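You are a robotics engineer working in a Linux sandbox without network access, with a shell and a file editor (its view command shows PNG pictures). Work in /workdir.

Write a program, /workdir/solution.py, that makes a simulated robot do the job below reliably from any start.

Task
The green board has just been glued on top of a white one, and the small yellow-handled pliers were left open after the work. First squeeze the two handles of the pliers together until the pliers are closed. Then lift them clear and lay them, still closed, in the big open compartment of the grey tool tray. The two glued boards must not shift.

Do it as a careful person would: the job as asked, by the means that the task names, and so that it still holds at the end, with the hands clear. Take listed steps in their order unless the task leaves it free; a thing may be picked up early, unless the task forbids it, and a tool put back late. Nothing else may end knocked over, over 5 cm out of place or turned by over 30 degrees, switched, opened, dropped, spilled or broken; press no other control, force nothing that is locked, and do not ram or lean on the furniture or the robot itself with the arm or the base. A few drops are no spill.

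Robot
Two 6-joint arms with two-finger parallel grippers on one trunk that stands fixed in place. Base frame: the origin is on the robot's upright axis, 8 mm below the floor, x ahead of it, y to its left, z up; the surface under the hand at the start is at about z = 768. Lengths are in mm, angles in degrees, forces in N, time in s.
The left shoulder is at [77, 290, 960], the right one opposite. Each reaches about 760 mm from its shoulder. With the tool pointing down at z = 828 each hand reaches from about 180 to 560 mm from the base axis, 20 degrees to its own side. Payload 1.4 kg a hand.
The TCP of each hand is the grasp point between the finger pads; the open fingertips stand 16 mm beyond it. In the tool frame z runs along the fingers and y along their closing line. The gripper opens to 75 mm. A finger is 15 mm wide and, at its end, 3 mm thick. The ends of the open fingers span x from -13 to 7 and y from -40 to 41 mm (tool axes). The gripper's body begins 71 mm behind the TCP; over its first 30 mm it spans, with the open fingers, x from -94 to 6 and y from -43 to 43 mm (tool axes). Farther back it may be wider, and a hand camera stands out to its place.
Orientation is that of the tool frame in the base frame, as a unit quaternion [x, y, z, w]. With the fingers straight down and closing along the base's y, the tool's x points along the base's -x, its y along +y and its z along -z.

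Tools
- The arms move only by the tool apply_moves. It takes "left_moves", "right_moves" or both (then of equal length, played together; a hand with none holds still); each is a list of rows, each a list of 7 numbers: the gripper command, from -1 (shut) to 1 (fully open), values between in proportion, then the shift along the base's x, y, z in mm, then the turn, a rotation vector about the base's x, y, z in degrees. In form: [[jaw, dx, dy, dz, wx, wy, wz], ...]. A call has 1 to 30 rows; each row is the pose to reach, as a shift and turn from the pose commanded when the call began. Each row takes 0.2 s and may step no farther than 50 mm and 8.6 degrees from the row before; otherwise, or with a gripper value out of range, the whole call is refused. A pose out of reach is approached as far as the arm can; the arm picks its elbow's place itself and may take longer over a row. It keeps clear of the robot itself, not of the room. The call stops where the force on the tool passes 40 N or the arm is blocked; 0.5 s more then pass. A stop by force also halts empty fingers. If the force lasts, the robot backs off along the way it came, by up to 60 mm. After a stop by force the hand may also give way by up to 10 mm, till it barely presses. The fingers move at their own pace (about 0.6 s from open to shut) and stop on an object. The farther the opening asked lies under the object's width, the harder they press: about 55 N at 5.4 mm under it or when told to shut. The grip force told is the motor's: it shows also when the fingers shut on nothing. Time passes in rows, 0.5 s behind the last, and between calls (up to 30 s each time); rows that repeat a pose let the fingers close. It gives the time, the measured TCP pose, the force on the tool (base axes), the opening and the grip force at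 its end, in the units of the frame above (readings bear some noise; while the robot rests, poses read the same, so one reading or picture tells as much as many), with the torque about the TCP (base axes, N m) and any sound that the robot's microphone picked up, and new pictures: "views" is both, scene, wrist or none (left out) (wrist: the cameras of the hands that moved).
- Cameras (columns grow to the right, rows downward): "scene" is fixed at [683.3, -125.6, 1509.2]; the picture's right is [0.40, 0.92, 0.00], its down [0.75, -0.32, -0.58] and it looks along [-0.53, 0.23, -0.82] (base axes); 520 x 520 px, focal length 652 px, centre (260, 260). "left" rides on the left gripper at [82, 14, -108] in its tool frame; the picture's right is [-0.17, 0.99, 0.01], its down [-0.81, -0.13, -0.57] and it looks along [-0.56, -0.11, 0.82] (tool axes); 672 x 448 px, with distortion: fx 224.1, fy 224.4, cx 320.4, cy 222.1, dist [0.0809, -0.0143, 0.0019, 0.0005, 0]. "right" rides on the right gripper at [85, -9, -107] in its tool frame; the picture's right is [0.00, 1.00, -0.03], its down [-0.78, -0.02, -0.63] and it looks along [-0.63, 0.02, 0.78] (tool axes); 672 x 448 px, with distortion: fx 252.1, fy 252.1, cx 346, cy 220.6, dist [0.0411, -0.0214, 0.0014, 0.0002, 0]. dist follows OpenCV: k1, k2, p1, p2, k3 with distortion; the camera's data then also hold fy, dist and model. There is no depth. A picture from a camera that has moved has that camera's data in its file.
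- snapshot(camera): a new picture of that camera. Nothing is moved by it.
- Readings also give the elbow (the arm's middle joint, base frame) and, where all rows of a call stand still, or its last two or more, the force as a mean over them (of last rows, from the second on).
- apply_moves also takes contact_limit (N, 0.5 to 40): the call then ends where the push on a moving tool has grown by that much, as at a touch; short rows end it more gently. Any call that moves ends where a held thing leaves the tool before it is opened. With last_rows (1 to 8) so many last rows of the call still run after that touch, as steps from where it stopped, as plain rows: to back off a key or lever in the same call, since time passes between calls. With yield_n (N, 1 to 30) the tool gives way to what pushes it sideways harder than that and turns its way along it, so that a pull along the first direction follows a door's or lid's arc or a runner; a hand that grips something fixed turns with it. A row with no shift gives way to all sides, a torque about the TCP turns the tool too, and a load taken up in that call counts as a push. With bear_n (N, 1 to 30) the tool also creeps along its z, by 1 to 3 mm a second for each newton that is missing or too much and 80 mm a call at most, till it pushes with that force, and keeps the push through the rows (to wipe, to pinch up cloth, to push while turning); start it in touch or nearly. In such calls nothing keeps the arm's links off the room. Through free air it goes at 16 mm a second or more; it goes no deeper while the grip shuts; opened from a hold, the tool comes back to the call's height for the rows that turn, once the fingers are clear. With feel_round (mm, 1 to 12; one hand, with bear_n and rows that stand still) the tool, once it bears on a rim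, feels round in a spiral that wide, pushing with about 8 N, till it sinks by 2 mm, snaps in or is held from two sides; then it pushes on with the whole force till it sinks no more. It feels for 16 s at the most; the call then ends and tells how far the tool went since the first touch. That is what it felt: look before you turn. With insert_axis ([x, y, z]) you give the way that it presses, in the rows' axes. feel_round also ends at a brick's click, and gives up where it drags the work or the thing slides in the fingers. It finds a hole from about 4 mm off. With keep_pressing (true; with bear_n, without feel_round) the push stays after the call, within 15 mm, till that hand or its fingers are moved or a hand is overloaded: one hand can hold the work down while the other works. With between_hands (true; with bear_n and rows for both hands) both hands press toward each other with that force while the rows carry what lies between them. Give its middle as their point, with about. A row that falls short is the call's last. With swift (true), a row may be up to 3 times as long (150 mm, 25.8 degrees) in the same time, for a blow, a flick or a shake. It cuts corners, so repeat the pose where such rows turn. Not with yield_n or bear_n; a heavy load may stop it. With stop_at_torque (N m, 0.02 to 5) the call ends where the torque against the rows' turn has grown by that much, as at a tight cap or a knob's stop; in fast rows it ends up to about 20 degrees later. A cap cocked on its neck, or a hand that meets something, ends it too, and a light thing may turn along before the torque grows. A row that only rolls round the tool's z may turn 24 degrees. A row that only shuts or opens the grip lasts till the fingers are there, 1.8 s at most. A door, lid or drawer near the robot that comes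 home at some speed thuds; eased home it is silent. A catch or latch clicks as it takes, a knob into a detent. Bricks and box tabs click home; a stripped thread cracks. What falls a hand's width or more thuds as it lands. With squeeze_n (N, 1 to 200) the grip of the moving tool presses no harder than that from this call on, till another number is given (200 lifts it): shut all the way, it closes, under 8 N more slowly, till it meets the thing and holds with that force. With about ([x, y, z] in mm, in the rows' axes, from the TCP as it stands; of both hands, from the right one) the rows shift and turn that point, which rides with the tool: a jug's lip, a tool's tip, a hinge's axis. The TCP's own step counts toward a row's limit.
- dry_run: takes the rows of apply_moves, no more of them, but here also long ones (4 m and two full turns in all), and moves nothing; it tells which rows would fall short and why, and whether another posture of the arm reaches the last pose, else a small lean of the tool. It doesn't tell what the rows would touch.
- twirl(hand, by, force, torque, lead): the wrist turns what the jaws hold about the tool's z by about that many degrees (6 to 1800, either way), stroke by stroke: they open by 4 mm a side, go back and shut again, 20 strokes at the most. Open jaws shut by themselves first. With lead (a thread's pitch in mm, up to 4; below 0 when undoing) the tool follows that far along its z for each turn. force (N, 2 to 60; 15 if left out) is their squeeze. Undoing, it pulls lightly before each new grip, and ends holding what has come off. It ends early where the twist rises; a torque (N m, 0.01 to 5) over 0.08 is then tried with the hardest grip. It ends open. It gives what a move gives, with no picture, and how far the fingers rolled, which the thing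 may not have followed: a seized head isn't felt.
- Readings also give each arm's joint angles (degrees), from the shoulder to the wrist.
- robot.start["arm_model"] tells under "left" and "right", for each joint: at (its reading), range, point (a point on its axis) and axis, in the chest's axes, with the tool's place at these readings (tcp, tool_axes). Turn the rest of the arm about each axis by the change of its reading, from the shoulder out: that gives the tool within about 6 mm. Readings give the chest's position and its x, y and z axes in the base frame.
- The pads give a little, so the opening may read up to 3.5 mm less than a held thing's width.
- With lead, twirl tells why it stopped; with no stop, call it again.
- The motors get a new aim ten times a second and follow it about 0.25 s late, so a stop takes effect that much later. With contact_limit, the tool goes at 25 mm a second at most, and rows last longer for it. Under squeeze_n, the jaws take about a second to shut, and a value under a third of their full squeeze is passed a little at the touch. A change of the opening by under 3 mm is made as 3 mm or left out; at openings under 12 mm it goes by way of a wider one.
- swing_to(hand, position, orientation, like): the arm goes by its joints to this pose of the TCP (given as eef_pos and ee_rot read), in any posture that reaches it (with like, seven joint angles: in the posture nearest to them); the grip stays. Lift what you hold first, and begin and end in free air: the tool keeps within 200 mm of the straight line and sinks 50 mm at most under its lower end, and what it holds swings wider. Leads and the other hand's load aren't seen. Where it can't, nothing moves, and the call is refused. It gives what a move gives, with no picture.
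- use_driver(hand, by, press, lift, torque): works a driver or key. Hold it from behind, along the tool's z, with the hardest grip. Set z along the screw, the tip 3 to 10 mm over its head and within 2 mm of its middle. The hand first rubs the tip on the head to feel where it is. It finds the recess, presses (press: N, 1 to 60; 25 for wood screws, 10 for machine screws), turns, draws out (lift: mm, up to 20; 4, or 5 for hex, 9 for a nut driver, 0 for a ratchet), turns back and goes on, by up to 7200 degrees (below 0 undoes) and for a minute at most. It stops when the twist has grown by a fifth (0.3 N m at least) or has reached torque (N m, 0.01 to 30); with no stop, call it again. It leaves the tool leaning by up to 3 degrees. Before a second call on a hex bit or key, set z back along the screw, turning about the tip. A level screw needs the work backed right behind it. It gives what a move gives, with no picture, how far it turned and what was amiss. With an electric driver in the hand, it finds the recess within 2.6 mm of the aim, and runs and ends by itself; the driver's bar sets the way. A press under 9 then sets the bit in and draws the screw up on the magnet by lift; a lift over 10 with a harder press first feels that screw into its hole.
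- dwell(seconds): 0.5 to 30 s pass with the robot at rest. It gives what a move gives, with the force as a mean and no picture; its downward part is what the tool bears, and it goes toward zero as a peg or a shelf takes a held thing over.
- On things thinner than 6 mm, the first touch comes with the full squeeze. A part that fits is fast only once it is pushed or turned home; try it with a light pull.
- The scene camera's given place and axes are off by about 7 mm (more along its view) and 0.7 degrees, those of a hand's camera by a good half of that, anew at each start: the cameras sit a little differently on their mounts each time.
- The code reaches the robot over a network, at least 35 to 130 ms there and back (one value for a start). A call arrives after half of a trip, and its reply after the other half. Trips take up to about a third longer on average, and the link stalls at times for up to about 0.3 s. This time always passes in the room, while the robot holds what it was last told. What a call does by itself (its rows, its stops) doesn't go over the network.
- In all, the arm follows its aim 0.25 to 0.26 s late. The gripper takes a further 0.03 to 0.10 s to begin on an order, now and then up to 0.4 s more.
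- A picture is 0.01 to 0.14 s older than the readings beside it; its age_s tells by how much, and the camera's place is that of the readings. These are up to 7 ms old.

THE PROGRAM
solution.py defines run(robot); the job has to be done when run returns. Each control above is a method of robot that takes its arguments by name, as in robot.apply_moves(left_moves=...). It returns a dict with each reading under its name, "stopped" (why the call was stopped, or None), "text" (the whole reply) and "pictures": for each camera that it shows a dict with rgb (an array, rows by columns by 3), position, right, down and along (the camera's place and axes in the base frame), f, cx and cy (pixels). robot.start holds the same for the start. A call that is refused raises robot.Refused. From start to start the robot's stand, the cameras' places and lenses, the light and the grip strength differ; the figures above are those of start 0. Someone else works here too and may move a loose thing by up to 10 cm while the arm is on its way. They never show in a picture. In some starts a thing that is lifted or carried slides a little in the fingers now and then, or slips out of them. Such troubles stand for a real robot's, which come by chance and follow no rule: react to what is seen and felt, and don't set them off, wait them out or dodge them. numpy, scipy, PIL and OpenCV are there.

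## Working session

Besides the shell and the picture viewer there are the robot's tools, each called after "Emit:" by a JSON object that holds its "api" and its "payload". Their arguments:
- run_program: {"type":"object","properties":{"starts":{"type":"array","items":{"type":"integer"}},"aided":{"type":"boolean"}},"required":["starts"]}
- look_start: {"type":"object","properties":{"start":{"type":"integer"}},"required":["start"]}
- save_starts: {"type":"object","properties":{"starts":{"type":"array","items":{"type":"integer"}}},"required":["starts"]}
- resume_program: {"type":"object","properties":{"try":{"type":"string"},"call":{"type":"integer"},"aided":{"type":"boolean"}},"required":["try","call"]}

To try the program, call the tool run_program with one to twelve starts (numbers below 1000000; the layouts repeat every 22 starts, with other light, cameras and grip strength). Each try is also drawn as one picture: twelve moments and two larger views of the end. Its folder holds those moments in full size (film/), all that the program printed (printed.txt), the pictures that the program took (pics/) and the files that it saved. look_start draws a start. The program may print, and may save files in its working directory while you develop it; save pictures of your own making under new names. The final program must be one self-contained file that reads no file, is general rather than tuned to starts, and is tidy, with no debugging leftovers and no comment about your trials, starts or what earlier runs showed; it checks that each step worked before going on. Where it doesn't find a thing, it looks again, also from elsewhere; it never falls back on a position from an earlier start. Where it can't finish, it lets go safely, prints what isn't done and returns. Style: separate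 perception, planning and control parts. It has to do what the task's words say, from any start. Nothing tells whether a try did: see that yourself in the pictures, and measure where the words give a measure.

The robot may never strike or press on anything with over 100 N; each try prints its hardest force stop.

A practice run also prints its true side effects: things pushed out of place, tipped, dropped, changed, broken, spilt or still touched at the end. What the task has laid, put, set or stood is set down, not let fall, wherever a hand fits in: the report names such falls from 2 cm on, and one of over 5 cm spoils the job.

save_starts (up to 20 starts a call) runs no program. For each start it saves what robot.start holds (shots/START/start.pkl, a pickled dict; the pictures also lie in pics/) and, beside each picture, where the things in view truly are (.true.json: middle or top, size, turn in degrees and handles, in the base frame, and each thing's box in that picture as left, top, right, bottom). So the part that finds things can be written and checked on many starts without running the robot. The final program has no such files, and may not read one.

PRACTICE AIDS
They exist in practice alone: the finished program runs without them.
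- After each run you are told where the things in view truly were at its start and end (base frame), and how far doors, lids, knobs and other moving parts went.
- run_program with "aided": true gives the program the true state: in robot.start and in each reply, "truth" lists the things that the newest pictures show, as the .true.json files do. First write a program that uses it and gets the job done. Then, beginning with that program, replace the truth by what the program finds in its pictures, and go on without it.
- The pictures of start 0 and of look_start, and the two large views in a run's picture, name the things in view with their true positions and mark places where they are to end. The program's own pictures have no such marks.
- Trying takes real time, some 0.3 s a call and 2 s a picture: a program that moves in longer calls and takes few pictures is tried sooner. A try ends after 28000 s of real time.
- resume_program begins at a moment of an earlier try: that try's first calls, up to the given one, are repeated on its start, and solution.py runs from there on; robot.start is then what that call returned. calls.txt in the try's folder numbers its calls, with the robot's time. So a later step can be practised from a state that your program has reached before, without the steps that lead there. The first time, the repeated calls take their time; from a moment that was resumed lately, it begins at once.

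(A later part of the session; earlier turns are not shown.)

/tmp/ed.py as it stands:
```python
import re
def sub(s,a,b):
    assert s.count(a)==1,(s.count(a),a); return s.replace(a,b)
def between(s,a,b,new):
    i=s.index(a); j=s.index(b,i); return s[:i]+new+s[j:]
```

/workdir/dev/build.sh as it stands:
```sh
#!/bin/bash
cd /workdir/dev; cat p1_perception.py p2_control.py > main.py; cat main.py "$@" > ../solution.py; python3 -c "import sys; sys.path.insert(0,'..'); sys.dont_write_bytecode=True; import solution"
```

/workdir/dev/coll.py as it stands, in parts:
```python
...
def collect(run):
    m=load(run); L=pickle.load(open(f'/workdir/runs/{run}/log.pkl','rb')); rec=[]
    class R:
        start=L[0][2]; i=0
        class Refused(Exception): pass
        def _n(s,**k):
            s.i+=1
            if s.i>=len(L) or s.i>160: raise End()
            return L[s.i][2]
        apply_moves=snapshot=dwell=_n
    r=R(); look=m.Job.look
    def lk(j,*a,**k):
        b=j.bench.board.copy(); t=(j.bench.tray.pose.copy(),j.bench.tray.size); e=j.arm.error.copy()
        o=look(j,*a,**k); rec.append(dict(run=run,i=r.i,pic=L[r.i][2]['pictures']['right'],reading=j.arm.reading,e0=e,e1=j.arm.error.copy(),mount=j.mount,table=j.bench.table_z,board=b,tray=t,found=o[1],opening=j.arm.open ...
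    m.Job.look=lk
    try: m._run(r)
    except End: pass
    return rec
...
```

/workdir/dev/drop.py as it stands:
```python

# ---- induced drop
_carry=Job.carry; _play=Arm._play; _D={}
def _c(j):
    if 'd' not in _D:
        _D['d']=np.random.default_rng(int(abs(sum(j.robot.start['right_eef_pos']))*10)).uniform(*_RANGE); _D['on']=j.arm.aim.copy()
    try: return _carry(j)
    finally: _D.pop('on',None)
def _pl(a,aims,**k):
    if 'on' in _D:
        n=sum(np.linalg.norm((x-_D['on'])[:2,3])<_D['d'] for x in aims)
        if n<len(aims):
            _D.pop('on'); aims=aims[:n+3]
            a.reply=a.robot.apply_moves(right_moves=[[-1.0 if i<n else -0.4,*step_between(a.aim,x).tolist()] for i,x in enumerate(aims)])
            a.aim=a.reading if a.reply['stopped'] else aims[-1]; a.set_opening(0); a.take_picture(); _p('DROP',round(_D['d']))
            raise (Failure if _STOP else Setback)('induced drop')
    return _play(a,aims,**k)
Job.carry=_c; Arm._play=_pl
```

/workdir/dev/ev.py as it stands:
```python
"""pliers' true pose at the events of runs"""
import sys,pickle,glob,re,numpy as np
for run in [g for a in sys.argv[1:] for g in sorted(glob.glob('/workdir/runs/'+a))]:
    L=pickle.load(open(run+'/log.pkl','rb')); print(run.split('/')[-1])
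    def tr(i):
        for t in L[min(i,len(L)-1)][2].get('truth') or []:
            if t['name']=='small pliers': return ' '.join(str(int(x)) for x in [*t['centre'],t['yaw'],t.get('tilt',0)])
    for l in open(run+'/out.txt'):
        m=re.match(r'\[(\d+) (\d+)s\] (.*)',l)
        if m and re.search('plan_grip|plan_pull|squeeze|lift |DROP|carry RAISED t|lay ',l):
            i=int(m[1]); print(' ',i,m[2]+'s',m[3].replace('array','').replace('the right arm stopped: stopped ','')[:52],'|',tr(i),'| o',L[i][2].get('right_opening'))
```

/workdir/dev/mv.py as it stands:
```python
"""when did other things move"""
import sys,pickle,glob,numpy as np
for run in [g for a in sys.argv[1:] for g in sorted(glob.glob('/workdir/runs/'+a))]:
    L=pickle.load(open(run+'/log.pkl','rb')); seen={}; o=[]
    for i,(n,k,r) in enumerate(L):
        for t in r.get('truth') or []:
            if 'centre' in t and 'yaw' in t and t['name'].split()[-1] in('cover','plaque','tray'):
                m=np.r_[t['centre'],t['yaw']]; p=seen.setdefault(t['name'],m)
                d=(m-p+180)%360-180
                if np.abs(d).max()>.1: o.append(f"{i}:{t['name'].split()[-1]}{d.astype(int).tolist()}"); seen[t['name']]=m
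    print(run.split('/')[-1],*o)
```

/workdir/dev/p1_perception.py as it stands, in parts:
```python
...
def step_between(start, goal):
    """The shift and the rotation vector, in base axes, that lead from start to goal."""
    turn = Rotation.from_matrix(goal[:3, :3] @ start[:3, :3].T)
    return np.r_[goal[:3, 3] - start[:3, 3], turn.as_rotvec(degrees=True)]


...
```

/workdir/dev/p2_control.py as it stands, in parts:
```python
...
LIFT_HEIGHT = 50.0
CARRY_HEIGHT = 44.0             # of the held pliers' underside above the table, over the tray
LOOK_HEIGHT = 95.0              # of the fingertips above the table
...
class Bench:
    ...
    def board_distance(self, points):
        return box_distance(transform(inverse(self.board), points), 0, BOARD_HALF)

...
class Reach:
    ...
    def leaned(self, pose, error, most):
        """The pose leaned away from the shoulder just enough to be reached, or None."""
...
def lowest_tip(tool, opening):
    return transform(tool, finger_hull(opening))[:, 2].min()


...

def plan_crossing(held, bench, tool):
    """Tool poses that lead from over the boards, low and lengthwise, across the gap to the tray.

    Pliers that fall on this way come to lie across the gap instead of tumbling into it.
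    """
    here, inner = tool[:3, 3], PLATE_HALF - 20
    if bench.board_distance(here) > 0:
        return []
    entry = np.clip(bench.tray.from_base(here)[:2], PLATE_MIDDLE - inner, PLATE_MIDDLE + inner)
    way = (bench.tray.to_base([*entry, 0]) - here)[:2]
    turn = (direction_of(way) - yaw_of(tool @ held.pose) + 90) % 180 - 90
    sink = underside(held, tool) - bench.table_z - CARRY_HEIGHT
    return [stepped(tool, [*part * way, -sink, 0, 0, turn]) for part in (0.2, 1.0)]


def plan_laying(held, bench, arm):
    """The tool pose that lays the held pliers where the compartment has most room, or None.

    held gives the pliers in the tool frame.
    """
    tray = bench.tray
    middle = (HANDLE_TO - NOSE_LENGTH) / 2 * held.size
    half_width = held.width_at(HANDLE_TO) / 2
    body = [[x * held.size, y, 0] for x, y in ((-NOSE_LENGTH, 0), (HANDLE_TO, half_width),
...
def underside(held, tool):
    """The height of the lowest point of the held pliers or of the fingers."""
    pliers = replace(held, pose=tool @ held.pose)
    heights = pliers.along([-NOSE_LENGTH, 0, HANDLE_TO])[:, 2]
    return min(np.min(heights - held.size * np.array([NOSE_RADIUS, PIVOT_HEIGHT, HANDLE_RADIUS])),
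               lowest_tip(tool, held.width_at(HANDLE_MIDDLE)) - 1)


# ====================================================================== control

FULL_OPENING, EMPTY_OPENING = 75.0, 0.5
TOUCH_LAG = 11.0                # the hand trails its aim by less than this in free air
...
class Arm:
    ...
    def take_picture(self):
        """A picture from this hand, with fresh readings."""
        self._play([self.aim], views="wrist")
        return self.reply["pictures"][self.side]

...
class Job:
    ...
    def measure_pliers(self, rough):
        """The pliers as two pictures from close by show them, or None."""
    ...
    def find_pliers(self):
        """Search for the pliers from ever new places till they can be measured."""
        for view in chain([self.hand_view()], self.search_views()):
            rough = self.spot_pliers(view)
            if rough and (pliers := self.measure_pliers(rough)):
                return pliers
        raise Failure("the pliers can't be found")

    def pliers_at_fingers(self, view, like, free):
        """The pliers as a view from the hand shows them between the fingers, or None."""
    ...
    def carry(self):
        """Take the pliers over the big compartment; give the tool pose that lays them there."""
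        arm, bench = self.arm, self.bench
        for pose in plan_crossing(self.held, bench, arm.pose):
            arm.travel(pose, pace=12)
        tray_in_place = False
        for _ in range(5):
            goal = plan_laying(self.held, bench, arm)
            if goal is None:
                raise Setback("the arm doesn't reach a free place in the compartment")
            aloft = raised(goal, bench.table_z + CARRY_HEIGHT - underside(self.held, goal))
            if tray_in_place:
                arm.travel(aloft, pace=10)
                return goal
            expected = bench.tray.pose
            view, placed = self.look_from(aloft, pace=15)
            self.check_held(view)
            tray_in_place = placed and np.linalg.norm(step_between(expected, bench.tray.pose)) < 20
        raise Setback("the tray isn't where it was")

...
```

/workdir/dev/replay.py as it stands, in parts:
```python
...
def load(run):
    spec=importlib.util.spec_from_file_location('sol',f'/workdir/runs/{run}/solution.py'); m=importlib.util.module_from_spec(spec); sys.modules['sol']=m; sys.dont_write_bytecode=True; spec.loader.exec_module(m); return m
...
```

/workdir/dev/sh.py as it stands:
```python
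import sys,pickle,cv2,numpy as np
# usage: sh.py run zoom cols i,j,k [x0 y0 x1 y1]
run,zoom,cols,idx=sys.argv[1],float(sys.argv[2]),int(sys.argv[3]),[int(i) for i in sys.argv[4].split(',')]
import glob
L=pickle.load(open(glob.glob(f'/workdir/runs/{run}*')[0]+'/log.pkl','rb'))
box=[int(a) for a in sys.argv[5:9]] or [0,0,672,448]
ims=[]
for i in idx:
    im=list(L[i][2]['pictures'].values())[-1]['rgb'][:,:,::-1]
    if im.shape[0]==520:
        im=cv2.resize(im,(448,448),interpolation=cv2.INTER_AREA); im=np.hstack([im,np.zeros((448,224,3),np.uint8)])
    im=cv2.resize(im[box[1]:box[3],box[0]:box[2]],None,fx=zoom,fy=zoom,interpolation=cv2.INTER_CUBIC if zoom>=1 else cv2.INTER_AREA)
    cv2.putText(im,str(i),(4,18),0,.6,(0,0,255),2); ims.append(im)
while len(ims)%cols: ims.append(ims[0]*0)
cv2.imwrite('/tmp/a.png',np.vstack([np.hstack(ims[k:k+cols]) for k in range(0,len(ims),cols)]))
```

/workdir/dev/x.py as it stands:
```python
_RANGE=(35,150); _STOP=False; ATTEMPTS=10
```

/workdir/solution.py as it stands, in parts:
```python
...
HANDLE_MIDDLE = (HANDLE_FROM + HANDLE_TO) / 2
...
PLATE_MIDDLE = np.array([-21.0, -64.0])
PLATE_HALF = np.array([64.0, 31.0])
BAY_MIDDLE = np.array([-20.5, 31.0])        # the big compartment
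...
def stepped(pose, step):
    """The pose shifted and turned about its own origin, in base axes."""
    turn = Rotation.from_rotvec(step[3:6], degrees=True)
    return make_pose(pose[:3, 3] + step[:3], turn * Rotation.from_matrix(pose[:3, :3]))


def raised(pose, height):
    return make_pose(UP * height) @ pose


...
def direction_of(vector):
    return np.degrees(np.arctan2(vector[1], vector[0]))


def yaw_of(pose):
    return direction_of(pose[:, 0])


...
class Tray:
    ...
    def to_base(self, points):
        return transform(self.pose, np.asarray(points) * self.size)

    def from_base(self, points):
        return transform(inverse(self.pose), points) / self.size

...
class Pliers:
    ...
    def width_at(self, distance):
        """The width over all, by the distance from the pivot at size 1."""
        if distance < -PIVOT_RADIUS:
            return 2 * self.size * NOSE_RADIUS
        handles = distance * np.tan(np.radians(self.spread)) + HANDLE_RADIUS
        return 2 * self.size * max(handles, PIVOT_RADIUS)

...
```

View /tmp/a.png

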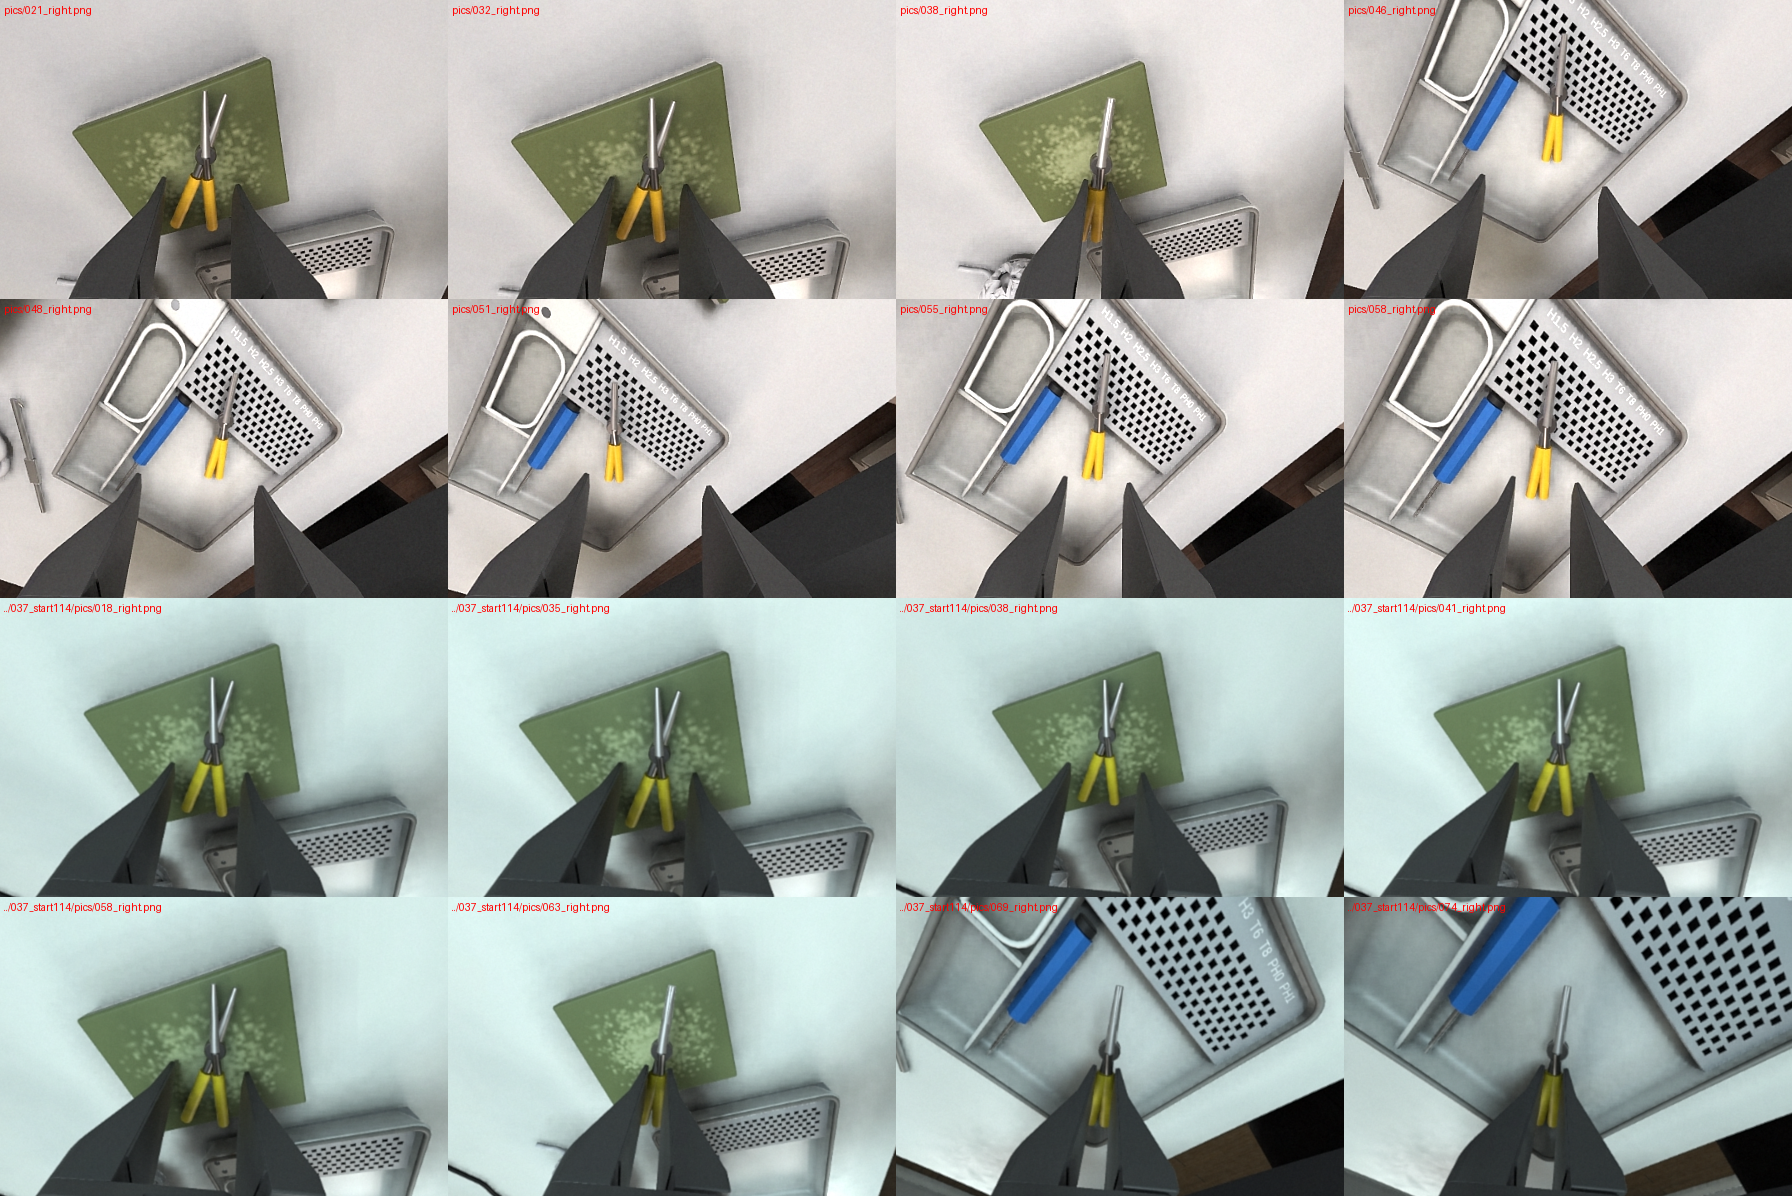

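```bash
cd /workdir/dev && cp ../solution.py solution_v3.py && cp p2_control.py p2_v3.py && python3 - <<'E'
import sys; sys.path.insert(0,'/tmp')
from ed import *
s=open('p2_control.py').read()
s=between(s,'def plan_crossing(','def plan_laying(','''def plan_crossing(held, bench, arm):
    """Tool poses that lead from over the boards, low and lengthwise, to the big compartment.

    Pliers that fall on this way meet the edges crosswise, and so are less likely to tumble.
    """
    tool, tray = at_carry_height(held, bench, arm.pose), bench.tray
    here, inner = tool[:3, 3], PLATE_HALF - 20
    if bench.board_distance(here) > 0:
        return []
    entry = np.clip(tray.from_base(here)[:2], PLATE_MIDDLE - inner, PLATE_MIDDLE + inner)
    to_entry, to_bay = ((tray.to_base([*spot, 0]) - here)[:2] for spot in (entry, BAY_MIDDLE))
    turn = (direction_of(to_entry) - yaw_of(tool @ held.pose) + 90) % 180 - 90
    poses = [arm.reach.leaned(stepped(tool, [*shift, 0, 0, 0, turn]), arm.error, 24)
             for shift in (0.2 * to_entry, to_entry, to_bay)]
    return [at_carry_height(held, bench, pose) for pose in poses if pose is not None]


''')
s=sub(s,'''               lowest_tip(tool, held.width_at(HANDLE_MIDDLE)) - 1)
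''','''               lowest_tip(tool, held.width_at(HANDLE_MIDDLE)) - 1)


def at_carry_height(held, bench, tool):
    return raised(tool, bench.table_z + CARRY_HEIGHT - underside(held, tool))
''')
s=sub(s,'aloft = raised(goal, bench.table_z + CARRY_HEIGHT - underside(self.held, goal))','aloft = at_carry_height(self.held, bench, goal)')
s=sub(s,'plan_crossing(self.held, bench, arm.pose)','plan_crossing(self.held, bench, arm)')
s=sub(s,"# of the held pliers' underside above the table, over the tray","# of the held pliers' underside above the table")
open('p2_control.py','w').write(s)
E
echo "_RANGE=(145,215); _STOP=True" > x.py; ./build.sh p3_debug.py drop.py x.py
```

```text
(no output)
```

Emit:
{"api": "run_program", "payload": {"starts": [67,68,69,70,71,72,73,74], "aided": true}}

```text
start 67: the program ran to its end; ended at 61 s after 37 calls; force stops 0; side effects: pliers tipped; small pliers was let fall 4 cm into its place; picture: runs/038_start67/film.png
truly, at the start (base frame, mm): small pliers middle [388.0, -116.0, 794.0], turned -180.0 degrees; pliers handle middle [382.0, -106.0, 795.0], turned to 0.0 degrees (shut -16.0, open 3.0); grey tool tray top [315.0, 115.0, 769.0], turned -180.0 degrees; green printed cover middle [388.0, -116.0, 784.0], turned -180.0 degrees; white printed plaque middle [388.0, -116.0, 772.0], turned -180.0 degrees; blue screwdriver middle [372.0, 112.0, 778.0], turned -180.0 degrees; grey tool tray middle [337.0, 83.0, 779.0], turned -180.0 degrees; crochet hook middle [446.0, 200.0, 769.0], turned -180.0 degrees; white yarn skein middle [519.0, 51.0, 805.0], turned -11.0 degrees; white yarn length middle [529.0, 211.0, 774.0]; yarn end middle [561.0, -8.0, 772.0]; tweezer leg middle [587.0, 113.0,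 771.0], turned to -0.0 degrees (shut 0.0, open 6.0); black tweezers middle [589.0, 119.0, 773.0], turned -180.0 degrees; hex driver middle [608.0, 197.0, 772.0], turned -180.0 degrees; white printed bracket middle [649.0, -274.0, 788.0], turned -180.0 degrees
truly, at the end (base frame, mm): small pliers middle [323.0, 84.0, 781.0], turned -35.0 degrees; pliers handle middle [328.0, 90.0, 780.0], turned to -15.8 degrees (shut -16.0, open 3.0); grey tool tray top [315.0, 115.0, 769.0], turned -180.0 degrees; green printed cover middle [388.0, -116.0, 784.0], turned -180.0 degrees; white printed plaque middle [388.0, -116.0, 772.0], turned -180.0 degrees; blue screwdriver middle [372.0, 112.0, 778.0], turned -180.0 degrees; grey tool tray middle [337.0, 83.0, 779.0], turned -180.0 degrees; crochet hook middle [446.0, 200.0, 769.0], turned -180.0 degrees; white yarn skein middle [519.0, 51.0, 805.0], turned -11.0 degrees; white yarn length middle [529.0, 211.0, 774.0]; yarn end middle [561.0, -8.0, 772.0]; tweezer leg middle [587.0, 113.0, 771.0], turned to -0.0 degrees (shut 0.0, open 6.0); black tweezers middle [589.0, 119.0, 773.0], turned -180.0 degrees; hex driver middle [608.0, 197.0, 772.0], turned -180.0 degrees
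truly, parts that move: pliers handle turns from -16 (shut) to 3 (open) degrees: 0 at the start, -16 to 0 on the way, -15.8 at the end; tweezer leg turns from 0 (shut) to 6 (open) degrees: -0 at the start, -0 to -0 on the way, -0 at the end
Not done: the pliers weren't seen lying closed in the tray; induced drop.

start 68: the program ran to its end; ended at 61 s after 33 calls; force stops 0; side effects: pliers tipped; picture: runs/038_start68/film.png
truly, at the start (base frame, mm): small pliers middle [354.0, -228.0, 780.0], turned 174.0 degrees; pliers handle middle [349.0, -216.0, 781.0], turned to -0.0 degrees (shut -16.0, open 3.0); grey tool tray top [309.0, 2.0, 755.0], turned 179.0 degrees; green printed cover middle [354.0, -228.0, 770.0], turned 174.0 degrees; white printed plaque middle [354.0, -228.0, 758.0], turned 174.0 degrees; grey tool tray middle [331.0, -31.0, 765.0], turned 179.0 degrees; blue screwdriver middle [365.0, 1.0, 763.0], turned 174.0 degrees; crochet hook middle [448.0, 79.0, 755.0], turned 174.0 degrees; white yarn skein middle [504.0, -77.0, 791.0], turned -17.0 degrees; white yarn length middle [518.0, 83.0, 760.0]; yarn end middle [539.0, -140.0, 758.0]; tweezer leg middle [578.0, -23.0, 756.0], turned to -0.0 degrees (shut 0.0, open 6.0); hex driver middle [608.0, 58.0, 757.0], turned 174.0 degrees; white printed bracket middle [596.0, -415.0, 774.0], turned 174.0 degrees
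truly, at the end (base frame, mm): small pliers middle [330.0, -60.0, 772.0], turned 6.0 degrees; pliers handle middle [330.0, -52.0, 770.0], turned to -16.0 degrees (shut -16.0, open 3.0); grey tool tray top [309.0, 2.0, 755.0], turned 179.0 degrees; green printed cover middle [354.0, -228.0, 770.0], turned 174.0 degrees; white printed plaque middle [354.0, -228.0, 758.0], turned 174.0 degrees; blue screwdriver middle [365.0, 1.0, 763.0], turned 174.0 degrees; grey tool tray middle [331.0, -31.0, 765.0], turned 179.0 degrees; white yarn skein middle [504.0, -77.0, 791.0], turned -17.0 degrees; crochet hook middle [448.0, 79.0, 755.0], turned 174.0 degrees; white yarn length middle [518.0, 83.0, 760.0]; tweezer leg middle [578.0, -23.0, 756.0], turned to -0.0 degrees (shut 0.0, open 6.0); black tweezers middle [580.0, -17.0, 758.0], turned 174.0 degrees; hex driver middle [608.0, 58.0, 757.0], turned 174.0 degrees
truly, parts that move: pliers handle turns from -16 (shut) to 3 (open) degrees: -0 at the start, -16 to -0 on the way, -16 at the end; tweezer leg turns from 0 (shut) to 6 (open) degrees: -0 at the start, -0 to -0 on the way, -0 at the end
Not done: the pliers weren't seen lying closed in the tray; induced drop.

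start 69: the program ran to its end; ended at 195 s after 119 calls; force stops 0; side effects: pliers tipped; picture: runs/038_start69/film.png
truly, at the start (base frame, mm): small pliers middle [417.0, -161.0, 792.0], turned 175.0 degrees; pliers handle middle [412.0, -150.0, 793.0], turned to -0.0 degrees (shut -16.0, open 3.0); grey tool tray top [365.0, 76.0, 767.0], turned 175.0 degrees; green printed cover middle [417.0, -161.0, 782.0], turned 175.0 degrees; white printed plaque middle [417.0, -161.0, 770.0], turned 175.0 degrees; grey tool tray middle [384.0, 41.0, 777.0], turned 175.0 degrees; blue screwdriver middle [422.0, 68.0, 775.0], turned 175.0 degrees; crochet hook middle [503.0, 148.0, 767.0], turned 175.0 degrees; white yarn skein middle [562.0, -7.0, 803.0], turned -16.0 degrees; white yarn length middle [572.0, 151.0, 771.0]; white printed bracket middle [662.0, -343.0, 786.0], turned 175.0 degrees; tweezer leg middle [636.0, 49.0, 768.0], turned to -0.0 degrees (shut 0.0, open 6.0)
truly, at the end (base frame, mm): small pliers middle [361.0, 72.0, 773.0], turned -8.0 degrees; pliers handle middle [362.0, 81.0, 772.0], turned to -16.0 degrees (shut -16.0, open 3.0); grey tool tray top [365.0, 75.0, 767.0], turned 175.0 degrees; green printed cover middle [417.0, -161.0, 782.0], turned 175.0 degrees; white printed plaque middle [417.0, -161.0, 770.0], turned 175.0 degrees; grey tool tray middle [384.0, 41.0, 777.0], turned 175.0 degrees; blue screwdriver middle [422.0, 68.0, 775.0], turned 175.0 degrees; crochet hook middle [503.0, 148.0, 767.0], turned 175.0 degrees; white yarn skein middle [562.0, -7.0, 803.0], turned -16.0 degrees; white yarn length middle [572.0, 151.0, 771.0]; tweezer leg middle [636.0, 49.0, 768.0], turned to -0.0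 degrees (shut 0.0, open 6.0); hex driver middle [664.0, 131.0, 769.0], turned 175.0 degrees
truly, parts that move: pliers handle turns from -16 (shut) to 3 (open) degrees: -0 at the start, -16 to -0 on the way, -16 at the end; tweezer leg turns from 0 (shut) to 6 (open) degrees: -0 at the start, -0 to -0 on the way, -0 at the end
Trying again: the fingers can't get at the handles.
Trying again: the arm stopped (stopped in row 11 (right hand): the held thing left the tool; the commanded pose is now the measured one).
Trying again: the arm stopped (stopped in row 8 (right hand): the held thing left the tool; the commanded pose is now the measured one).
Done: the pliers lie closed in the tray's big compartment.

start 70: the program ran to its end; ended at 58 s after 33 calls; force stops 0; side effects: small pliers was let fall 3 cm into its place; picture: runs/038_start70/film.png
truly, at the start (base frame, mm): small pliers middle [443.0, -86.0, 793.0], turned -176.0 degrees; pliers handle middle [436.0, -75.0, 794.0], turned to -0.0 degrees (shut -16.0, open 3.0); grey tool tray top [354.0, 136.0, 767.0], turned -176.0 degrees; green printed cover middle [443.0, -86.0, 783.0], turned -176.0 degrees; white printed plaque middle [443.0, -86.0, 771.0], turned -176.0 degrees; grey tool tray middle [378.0, 105.0, 778.0], turned -176.0 degrees; blue screwdriver middle [412.0, 141.0, 776.0], turned -176.0 degrees; crochet hook middle [481.0, 233.0, 768.0], turned -176.0 degrees; white yarn skein middle [563.0, 90.0, 804.0], turned -7.0 degrees; white yarn length middle [560.0, 262.0, 772.0]; yarn end middle [609.0, 34.0, 771.0]; tweezer leg middle [627.0, 156.0, 769.0], turned to -0.0 degrees (shut 0.0, open 6.0); white printed bracket middle [714.0, -227.0, 788.0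], turned -176.0 degrees; hex driver middle [642.0, 241.0, 770.0], turned -176.0 degrees
truly, at the end (base frame, mm): small pliers middle [359.0, 102.0, 781.0], turned -130.0 degrees; pliers handle middle [352.0, 107.0, 780.0], turned to -16.0 degrees (shut -16.0, open 3.0); grey tool tray top [354.0, 136.0, 767.0], turned -176.0 degrees; green printed cover middle [443.0, -86.0, 783.0], turned -176.0 degrees; white printed plaque middle [443.0, -86.0, 771.0], turned -176.0 degrees; grey tool tray middle [378.0, 105.0, 778.0], turned -176.0 degrees; blue screwdriver middle [412.0, 141.0, 776.0], turned -176.0 degrees; crochet hook middle [481.0, 233.0, 768.0], turned -176.0 degrees; white yarn skein middle [563.0, 90.0, 804.0], turned -7.0 degrees; white yarn length middle [560.0, 262.0, 772.0]; yarn end middle [609.0, 34.0, 771.0]; tweezer leg middle [627.0, 156.0, 769.0], turned to -0.0 degrees (shut 0.0, open 6.0); black tweezers middle [628.0, 162.0, 771.0], turned -176.0 degrees; hex driver middle [642.0, 241.0, 770.0], turned -176.0 degrees
truly, parts that move: pliers handle turns from -16 (shut) to 3 (open) degrees: -0 at the start, -16 to -0 on the way, -16 at the end; tweezer leg turns from 0 (shut) to 6 (open) degrees: -0 at the start, -0 to -0 on the way, -0 at the end
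Not done: the pliers weren't seen lying closed in the tray; induced drop.

start 71: the program ran to its end; ended at 60 s after 37 calls; force stops 0; side effects: small pliers was let fall 3 cm into its place; picture: runs/038_start71/film.png
truly, at the start (base frame, mm): small pliers middle [355.0, -150.0, 790.0], turned -176.0 degrees; pliers handle middle [349.0, -141.0, 790.0], turned to -0.0 degrees (shut -16.0, open 3.0); grey tool tray top [270.0, 75.0, 764.0], turned -176.0 degrees; green printed cover middle [355.0, -150.0, 780.0], turned -176.0 degrees; white printed plaque middle [355.0, -150.0, 768.0], turned -176.0 degrees; grey tool tray middle [294.0, 45.0, 775.0], turned -176.0 degrees; blue screwdriver middle [326.0, 76.0, 773.0], turned -176.0 degrees; white yarn skein middle [477.0, 24.0, 801.0], turned -7.0 degrees; crochet hook middle [396.0, 168.0, 765.0], turned -176.0 degrees; white yarn length middle [480.0, 188.0, 769.0]; tweezer leg middle [541.0, 90.0, 766.0], turned to -0.0 degrees (shut 0.0, open 6.0); white printed bracket middle [625.0, -294.0, 783.0], turned -176.0 degrees; hex driver middle [557.0, 175.0, 768.0], turned -176.0 degrees
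truly, at the end (base frame, mm): small pliers middle [303.0, 1.0, 784.0], turned -135.0 degrees; pliers handle middle [297.0, 7.0, 784.0], turned to -16.0 degrees (shut -16.0, open 3.0); grey tool tray top [270.0, 75.0, 764.0], turned -176.0 degrees; green printed cover middle [355.0, -150.0, 780.0], turned -176.0 degrees; white printed plaque middle [355.0, -150.0, 768.0], turned -176.0 degrees; grey tool tray middle [294.0, 45.0, 775.0], turned -176.0 degrees; blue screwdriver middle [326.0, 76.0, 773.0], turned -176.0 degrees; white yarn skein middle [477.0, 24.0, 801.0], turned -7.0 degrees; crochet hook middle [396.0, 168.0, 765.0], turned -176.0 degrees; white yarn length middle [480.0, 188.0, 769.0]; tweezer leg middle [541.0, 90.0, 766.0], turned to -0.0 degrees (shut 0.0, open 6.0); hex driver middle [557.0, 175.0, 768.0], turned -176.0 degrees
truly, parts that move: pliers handle turns from -16 (shut) to 3 (open) degrees: -0 at the start, -16 to -0 on the way, -16 at the end; tweezer leg turns from 0 (shut) to 6 (open) degrees: -0 at the start, -0 to -0 on the way, -0 at the end
Not done: the pliers weren't seen lying closed in the tray; induced drop.

start 72: the program ran to its end; ended at 57 s after 34 calls; force stops 0; side effects: pliers tipped; picture: runs/038_start72/film.png
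truly, at the start (base frame, mm): small pliers middle [425.0, -133.0, 798.0], turned -175.0 degrees; pliers handle middle [417.0, -122.0, 798.0], turned to -0.0 degrees (shut -16.0, open 3.0); grey tool tray top [333.0, 89.0, 772.0], turned -175.0 degrees; green printed cover middle [425.0, -133.0, 787.0], turned -175.0 degrees; white printed plaque middle [425.0, -133.0, 775.0], turned -175.0 degrees; grey tool tray middle [357.0, 60.0, 781.0], turned -175.0 degrees; blue screwdriver middle [388.0, 91.0, 780.0], turned -175.0 degrees; crochet hook middle [456.0, 186.0, 772.0], turned -175.0 degrees; white yarn skein middle [541.0, 45.0, 808.0], turned -6.0 degrees; white yarn length middle [530.0, 218.0, 776.0]; tweezer leg middle [604.0, 112.0, 774.0], turned to -0.0 degrees (shut 0.0, open 6.0); black tweezers middle [605.0, 118.0, 775.0], turned -175.0 degrees; hex driver middle [617.0, 198.0, 775.0], turned -175.0 degrees; white printed bracket middle [699.0, -269.0, 793.0], turned -175.0 degrees
truly, at the end (base frame, mm): small pliers middle [354.0, 30.0, 788.0], turned -126.0 degrees; pliers handle middle [352.0, 38.0, 792.0], turned to -16.0 degrees (shut -16.0, open 3.0); grey tool tray top [333.0, 89.0, 772.0], turned -175.0 degrees; green printed cover middle [425.0, -133.0, 787.0], turned -175.0 degrees; white printed plaque middle [425.0, -133.0, 775.0], turned -175.0 degrees; grey tool tray middle [357.0, 60.0, 781.0], turned -175.0 degrees; blue screwdriver middle [388.0, 91.0, 780.0], turned -175.0 degrees; crochet hook middle [456.0, 186.0, 772.0], turned -175.0 degrees; white yarn skein middle [541.0, 45.0, 808.0], turned -6.0 degrees; white yarn length middle [530.0, 218.0, 776.0]; tweezer leg middle [604.0, 112.0, 774.0], turned to -0.0 degrees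 (shut 0.0, open 6.0); black tweezers middle [605.0, 118.0, 775.0], turned -175.0 degrees; hex driver middle [617.0, 198.0, 775.0], turned -175.0 degrees
truly, parts that move: pliers handle turns from -16 (shut) to 3 (open) degrees: -0 at the start, -16 to -0 on the way, -16 at the end; tweezer leg turns from 0 (shut) to 6 (open) degrees: -0 at the start, -0 to -0 on the way, -0 at the end
Not done: the pliers weren't seen lying closed in the tray; induced drop.

start 73: the program ran to its end; ended at 60 s after 36 calls; force stops 0; side effects: pliers tipped; picture: runs/038_start73/film.png
truly, at the start (base frame, mm): small pliers middle [375.0, -174.0, 791.0], turned 180.0 degrees; pliers handle middle [370.0, -163.0, 791.0], turned to -0.1 degrees (shut -16.0, open 3.0); grey tool tray top [306.0, 56.0, 765.0], turned 180.0 degrees; green printed cover middle [375.0, -174.0, 781.0], turned 180.0 degrees; white printed plaque middle [375.0, -174.0, 769.0], turned 180.0 degrees; grey tool tray middle [327.0, 25.0, 775.0], turned 180.0 degrees; blue screwdriver middle [360.0, 53.0, 773.0], turned 180.0 degrees; white yarn skein middle [509.0, -8.0, 801.0], turned -11.0 degrees; crochet hook middle [438.0, 141.0, 765.0], turned 180.0 degrees; white yarn length middle [523.0, 162.0, 769.0]; tweezer leg middle [577.0, 53.0, 767.0], turned to -0.0 degrees (shut 0.0, open 6.0); hex driver middle [599.0, 136.0, 768.0], turned 180.0 degrees; white printed bracket middle [635.0, -336.0, 784.0], turned 180.0 degrees
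truly, at the end (base frame, mm): small pliers middle [333.0, -5.0, 782.0], turned -14.0 degrees; pliers handle middle [336.0, 3.0, 780.0], turned to -15.9 degrees (shut -16.0, open 3.0); grey tool tray top [307.0, 56.0, 765.0], turned 180.0 degrees; green printed cover middle [375.0, -174.0, 781.0], turned 180.0 degrees; white printed plaque middle [375.0, -174.0, 769.0], turned 180.0 degrees; blue screwdriver middle [360.0, 53.0, 773.0], turned 180.0 degrees; grey tool tray middle [327.0, 25.0, 775.0], turned 180.0 degrees; crochet hook middle [438.0, 141.0, 765.0], turned 180.0 degrees; white yarn skein middle [509.0, -8.0, 801.0], turned -11.0 degrees; white yarn length middle [523.0, 162.0, 769.0]; tweezer leg middle [577.0, 53.0, 767.0], turned to -0.0 degrees (shut 0.0, open 6.0); black tweezers middle [579.0, 59.0, 769.0], turned 179.0 degrees; hex driver middle [599.0, 136.0, 768.0], turned 180.0 degrees
truly, parts that move: pliers handle turns from -16 (shut) to 3 (open) degrees: -0.1 at the start, -16 to -0.1 on the way, -15.9 at the end; tweezer leg turns from 0 (shut) to 6 (open) degrees: -0 at the start, -0 to -0 on the way, -0 at the end
Not done: the pliers weren't seen lying closed in the tray; induced drop.

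start 74: the program ran to its end; ended at 58 s after 35 calls; force stops 0; side effects: small pliers was let fall 2 cm into its place; picture: runs/038_start74/film.png
truly, at the start (base frame, mm): small pliers middle [377.0, -155.0, 798.0], turned -178.0 degrees; pliers handle middle [370.0, -144.0, 798.0], turned to -0.0 degrees (shut -16.0, open 3.0); grey tool tray top [299.0, 73.0, 772.0], turned -178.0 degrees; green printed cover middle [377.0, -155.0, 787.0], turned -178.0 degrees; white printed plaque middle [377.0, -155.0, 775.0], turned -178.0 degrees; grey tool tray middle [322.0, 42.0, 782.0], turned -178.0 degrees; blue screwdriver middle [354.0, 71.0, 780.0], turned -178.0 degrees; white yarn skein middle [504.0, 15.0, 808.0], turned -9.0 degrees; crochet hook middle [428.0, 162.0, 772.0], turned -178.0 degrees; white yarn length middle [518.0, 179.0, 776.0]; yarn end middle [548.0, -43.0, 775.0]; tweezer leg middle [571.0, 78.0, 773.0], turned to -0.0 degrees (shut 0.0, open 6.0); black tweezers middle [572.0, 84.0, 775.0], turned -178.0 degrees; white printed bracket middle [641.0, -308.0, 792.0], turned -178.0 degrees; hex driver middle [590.0, 163.0, 775.0], turned -178.0 degrees
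truly, at the end (base frame, mm): small pliers middle [339.0, -20.0, 794.0], turned -134.0 degrees; pliers handle middle [332.0, -14.0, 794.0], turned to -16.0 degrees (shut -16.0, open 3.0); grey tool tray top [299.0, 73.0, 772.0], turned -178.0 degrees; green printed cover middle [377.0, -155.0, 787.0], turned -178.0 degrees; white printed plaque middle [377.0, -155.0, 775.0], turned -178.0 degrees; grey tool tray middle [322.0, 42.0, 782.0], turned -178.0 degrees; blue screwdriver middle [354.0, 71.0, 780.0], turned -178.0 degrees; white yarn skein middle [504.0, 15.0, 808.0], turned -9.0 degrees; crochet hook middle [428.0, 162.0, 772.0], turned -178.0 degrees; yarn end middle [548.0, -43.0, 775.0]; tweezer leg middle [571.0, 78.0, 773.0], turned to -0.0 degrees (shut 0.0, open 6.0); white yarn length middle [518.0, 179.0, 776.0]; black tweezers middle [572.0, 84.0, 775.0], turned -178.0 degrees; hex driver middle [590.0, 163.0, 775.0], turned -178.0 degrees
truly, parts that move: pliers handle turns from -16 (shut) to 3 (open) degrees: -0 at the start, -16 to -0 on the way, -16 at the end; tweezer leg turns from 0 (shut) to 6 (open) degrees: -0 at the start, -0 to -0 on the way, -0 at the end
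Not done: the pliers weren't seen lying closed in the tray; induced drop.
```

```bash
cd /workdir/dev && python3 ev.py '038*69' | cut -c1-120; python3 ev.py '038*' | grep DROP;  python3 mv.py '038*'; head -18 ../runs/038_start69/out.txt | cut -c1-160; python3 sh.py 038_start69 1 2 6,8
```

```text
038_start69
  8 13s plan_grip None | 417 -161 792 175 0 | o 74.9
  8 13s plan_pull None | 417 -161 792 175 0 | o 74.9
  14 25s plan_grip (20, 42.5, ([19.4, -0. , -2.9]), 180, 0) | 417 -161 792 175 0 | o 74.9
  34 54s squeeze ok | 414 -161 792 -177 0 | o 11.5
  35 58s lift RAISED the arm stopped (stopped in row 11 (righ | 419 -162 792 157 0 | o 0.0
  42 67s plan_grip (27, 36.4, ([27., -0., -3.]), 180, 0) | 419 -162 792 157 0 | o 74.9
  60 94s squeeze ok | 419 -163 792 157 0 | o 12.9
  62 97s lift ok | 417 -163 834 157 1 | o 12.9
  64 105s carry RAISED the arm stopped (stopped in row 8 (righ | 441 -97 793 -37 178 | o 0.3
  71 115s plan_grip (27, 35.4, ([24.8, -0. , -8. ]), 180, 0) | 441 -97 793 -37 178 | o 74.9
  91 147s squeeze ok | 440 -97 793 -36 178 | o 12.9
  93 150s lift ok | 436 -98 831 -36 176 | o 12.9
  111 181s lay ok | 361 72 773 -8 179 | o 26.6
  118 191s plan_grip (27, 35.4, ([26.1, -0. , -4.8]), 180, 0) | 361 72 773 -8 179 | o 74.5
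  36 59s DROP 200 | 323 84 781 -35 170 | o 0.0
  32 58s DROP 175 | 330 -60 772 6 164 | o 0.0
  32 56s DROP 209 | 359 102 781 -130 10 | o 0.0
  36 58s DROP 168 | 303 1 784 -135 1 | o 0.0
  33 55s DROP 173 | 354 30 788 -126 66 | o 0.0
  35 58s DROP 181 | 333 -5 782 -14 164 | o 0.0
  34 56s DROP 147 | 339 -20 794 -134 6 | o 0.0
038_start67
038_start68
038_start69
038_start70
038_start71
038_start72
038_start73
038_start74
[0 0s] find_fingers [-0.7 -2.2 -1.7  0.1 -0.1  0.1] 0.99
[2 3s] survey [ 421.8 -154.8  783.9] tray [392.1  48.2 780.1] -5.2 1.050
[4 6s] fit_pliers 1 None
[6 9s] look True err [ 3.7  4.  -3.3 -1.1  0.   2. ] tips above table 90.8 tilt 0.9 lag -0.3 tcp [ 367.1 -156.9  868.2]
[8 13s] look True err [ 4.4  2.8 -4.2 -1.  -0.3  2.3] tips above table 96.1 tilt 0.9 lag 2.2 tcp [364.3 -91.5 873. ]
[8 13s] fit_pliers 2 [ 416.3 -162.6  780.8] yaw 61.6 slope 7.0 size 0.916 spread 14.5 
[8 13s] find_pliers ok
[8 13s] plan_grip None
[8 13s] plan_pull None
[8 13s] pull_free RAISED the fingers can't get at the handles
[10 18s] fit_pliers 1 [ 412.2 -159.8  788.9] yaw 57.7 slope 0.0 size 0.896 spread 14.9 
[12 21s] look True err [ 6.8  5.4 -2.6 -1.   0.4  2.3] tips above table 97.7 tilt 1.1 lag 1.7 tcp [ 445.7 -161.8  875.1]
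[14 25s] look True err [ 7.4  3.3 -3.2 -1.3  0.3  2.2] tips above table 92.5 tilt 0.6 lag -1.6 tcp [ 396.  -139.5  869.5]
[14 25s] fit_pliers 2 [ 409.4 -165.6  786.6] yaw 58.1 slope 3.0 size 0.971 spread 12.8 
[14 25s] find_pliers ok
[14 25s] plan_grip (20, 42.5, array([19.4, -0. , -2.9]), 180, 0)
[17 30s] look True err [ 6.1  5.  -2.4 -1.3  0.3  2.2] tips above table 75.6 tilt 0.7 lag 6.1 tcp [ 418.9 -146.   852.6]
[17 30s] fit_pliers 1 [ 408.7 -166.7  788.8] yaw 58.2 slope 0.0 size 1.001 spread 12.3 
```

View /tmp/a.png

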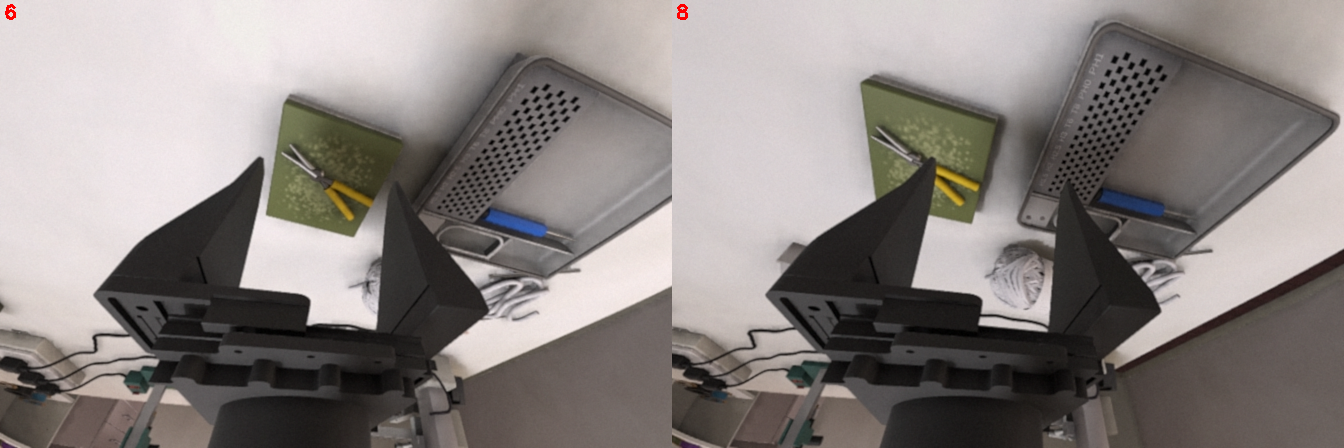

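```bash
cd /workdir/dev && python3 - <<'E'
import sys; sys.path.insert(0,'/tmp')
from ed import *
s=open('p2_control.py').read()
s=sub(s,'''            if rough and (pliers := self.measure_pliers(rough)):
                return pliers
''','''            if rough and (pliers := self.measure_pliers(rough)):
                if np.abs(step_between(rough.pose, pliers.pose)).max() < 20:
                    return pliers
                return self.measure_pliers(pliers) or pliers    # a finger may have hidden a part
''')
open('p2_control.py','w').write(s)
import pickle,numpy as np,cv2
rows=[]
for run,a,b in (('038_start69',62,93),('036_start61',44,77),('036_start66',29,103),('036_start62',30,121)):
    L=pickle.load(open(f'/workdir/runs/{run}/log.pkl','rb'))
    for i in (a,b):
        im=np.asarray(L[i][2]['pictures']['right']['rgb']); f=im.astype(float)
        y=(np.minimum(f[...,0],f[...,1])-f[...,2]-2*np.maximum(f[...,1]-f[...,0],0)); p=np.argwhere(y>0.7*y.max()); r=p[:,0].min(); c=int(p[p[:,0]<r+4][:,1].mean())
        rows.append(cv2.resize(im[r-100:r+40,c-22:c+22],None,fx=5,fy=5,interpolation=cv2.INTER_CUBIC))
cv2.imwrite('/tmp/a.png',np.hstack(rows[:6])[...,::-1])
E
```

```text
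(no output)
```

View /tmp/a.png

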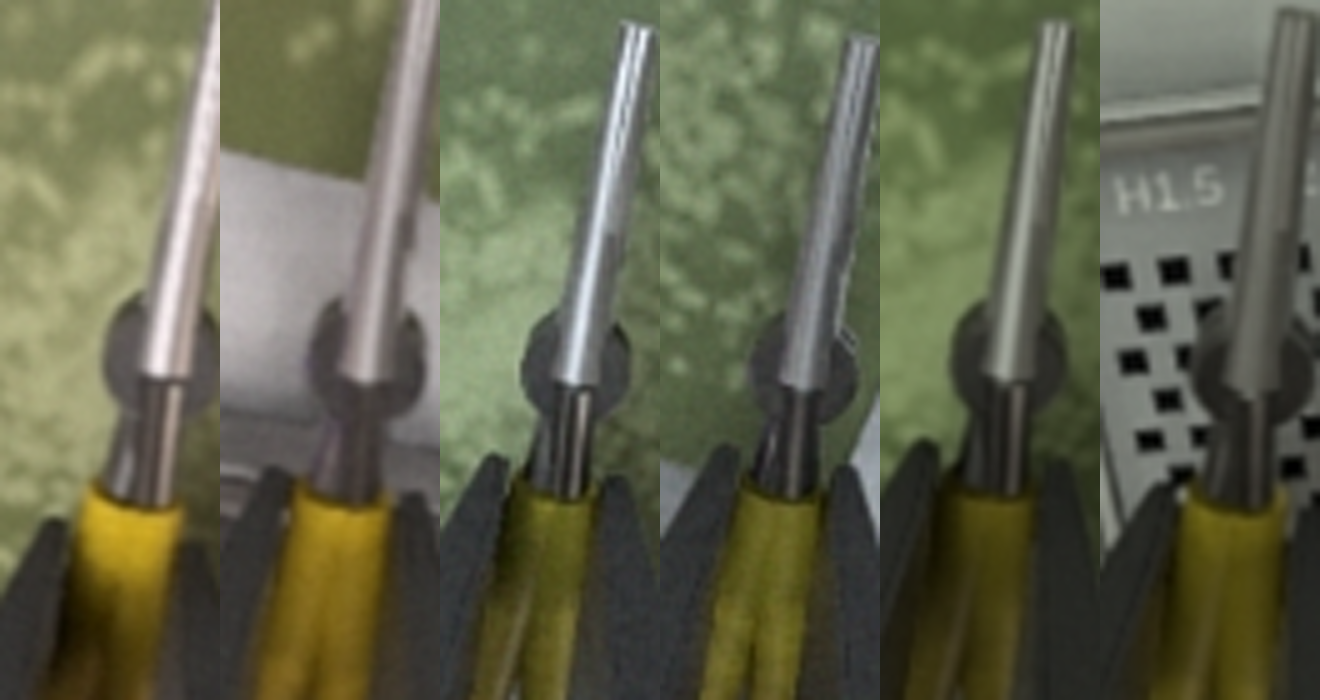

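```bash
cd /workdir/dev && ./build.sh && awk 'length>100' ../solution.py; cp ../solution.py solution_v4.py; md5sum ../solution.py; tail -12 ../solution.py
```

```text
460e19714772b51824a73ab3ea5bd475  ../solution.py
            self.rise(LOOK_HEIGHT + 40)


def run(robot):
    job = Job(robot)
    try:
        job.perform()
        print("Done: the pliers lie closed in the tray's big compartment.")
    except (Failure, Setback, robot.Refused) as reason:
        print(f"Not done: the pliers weren't seen lying closed in the tray; {reason}.")
    finally:
        job.withdraw()
```

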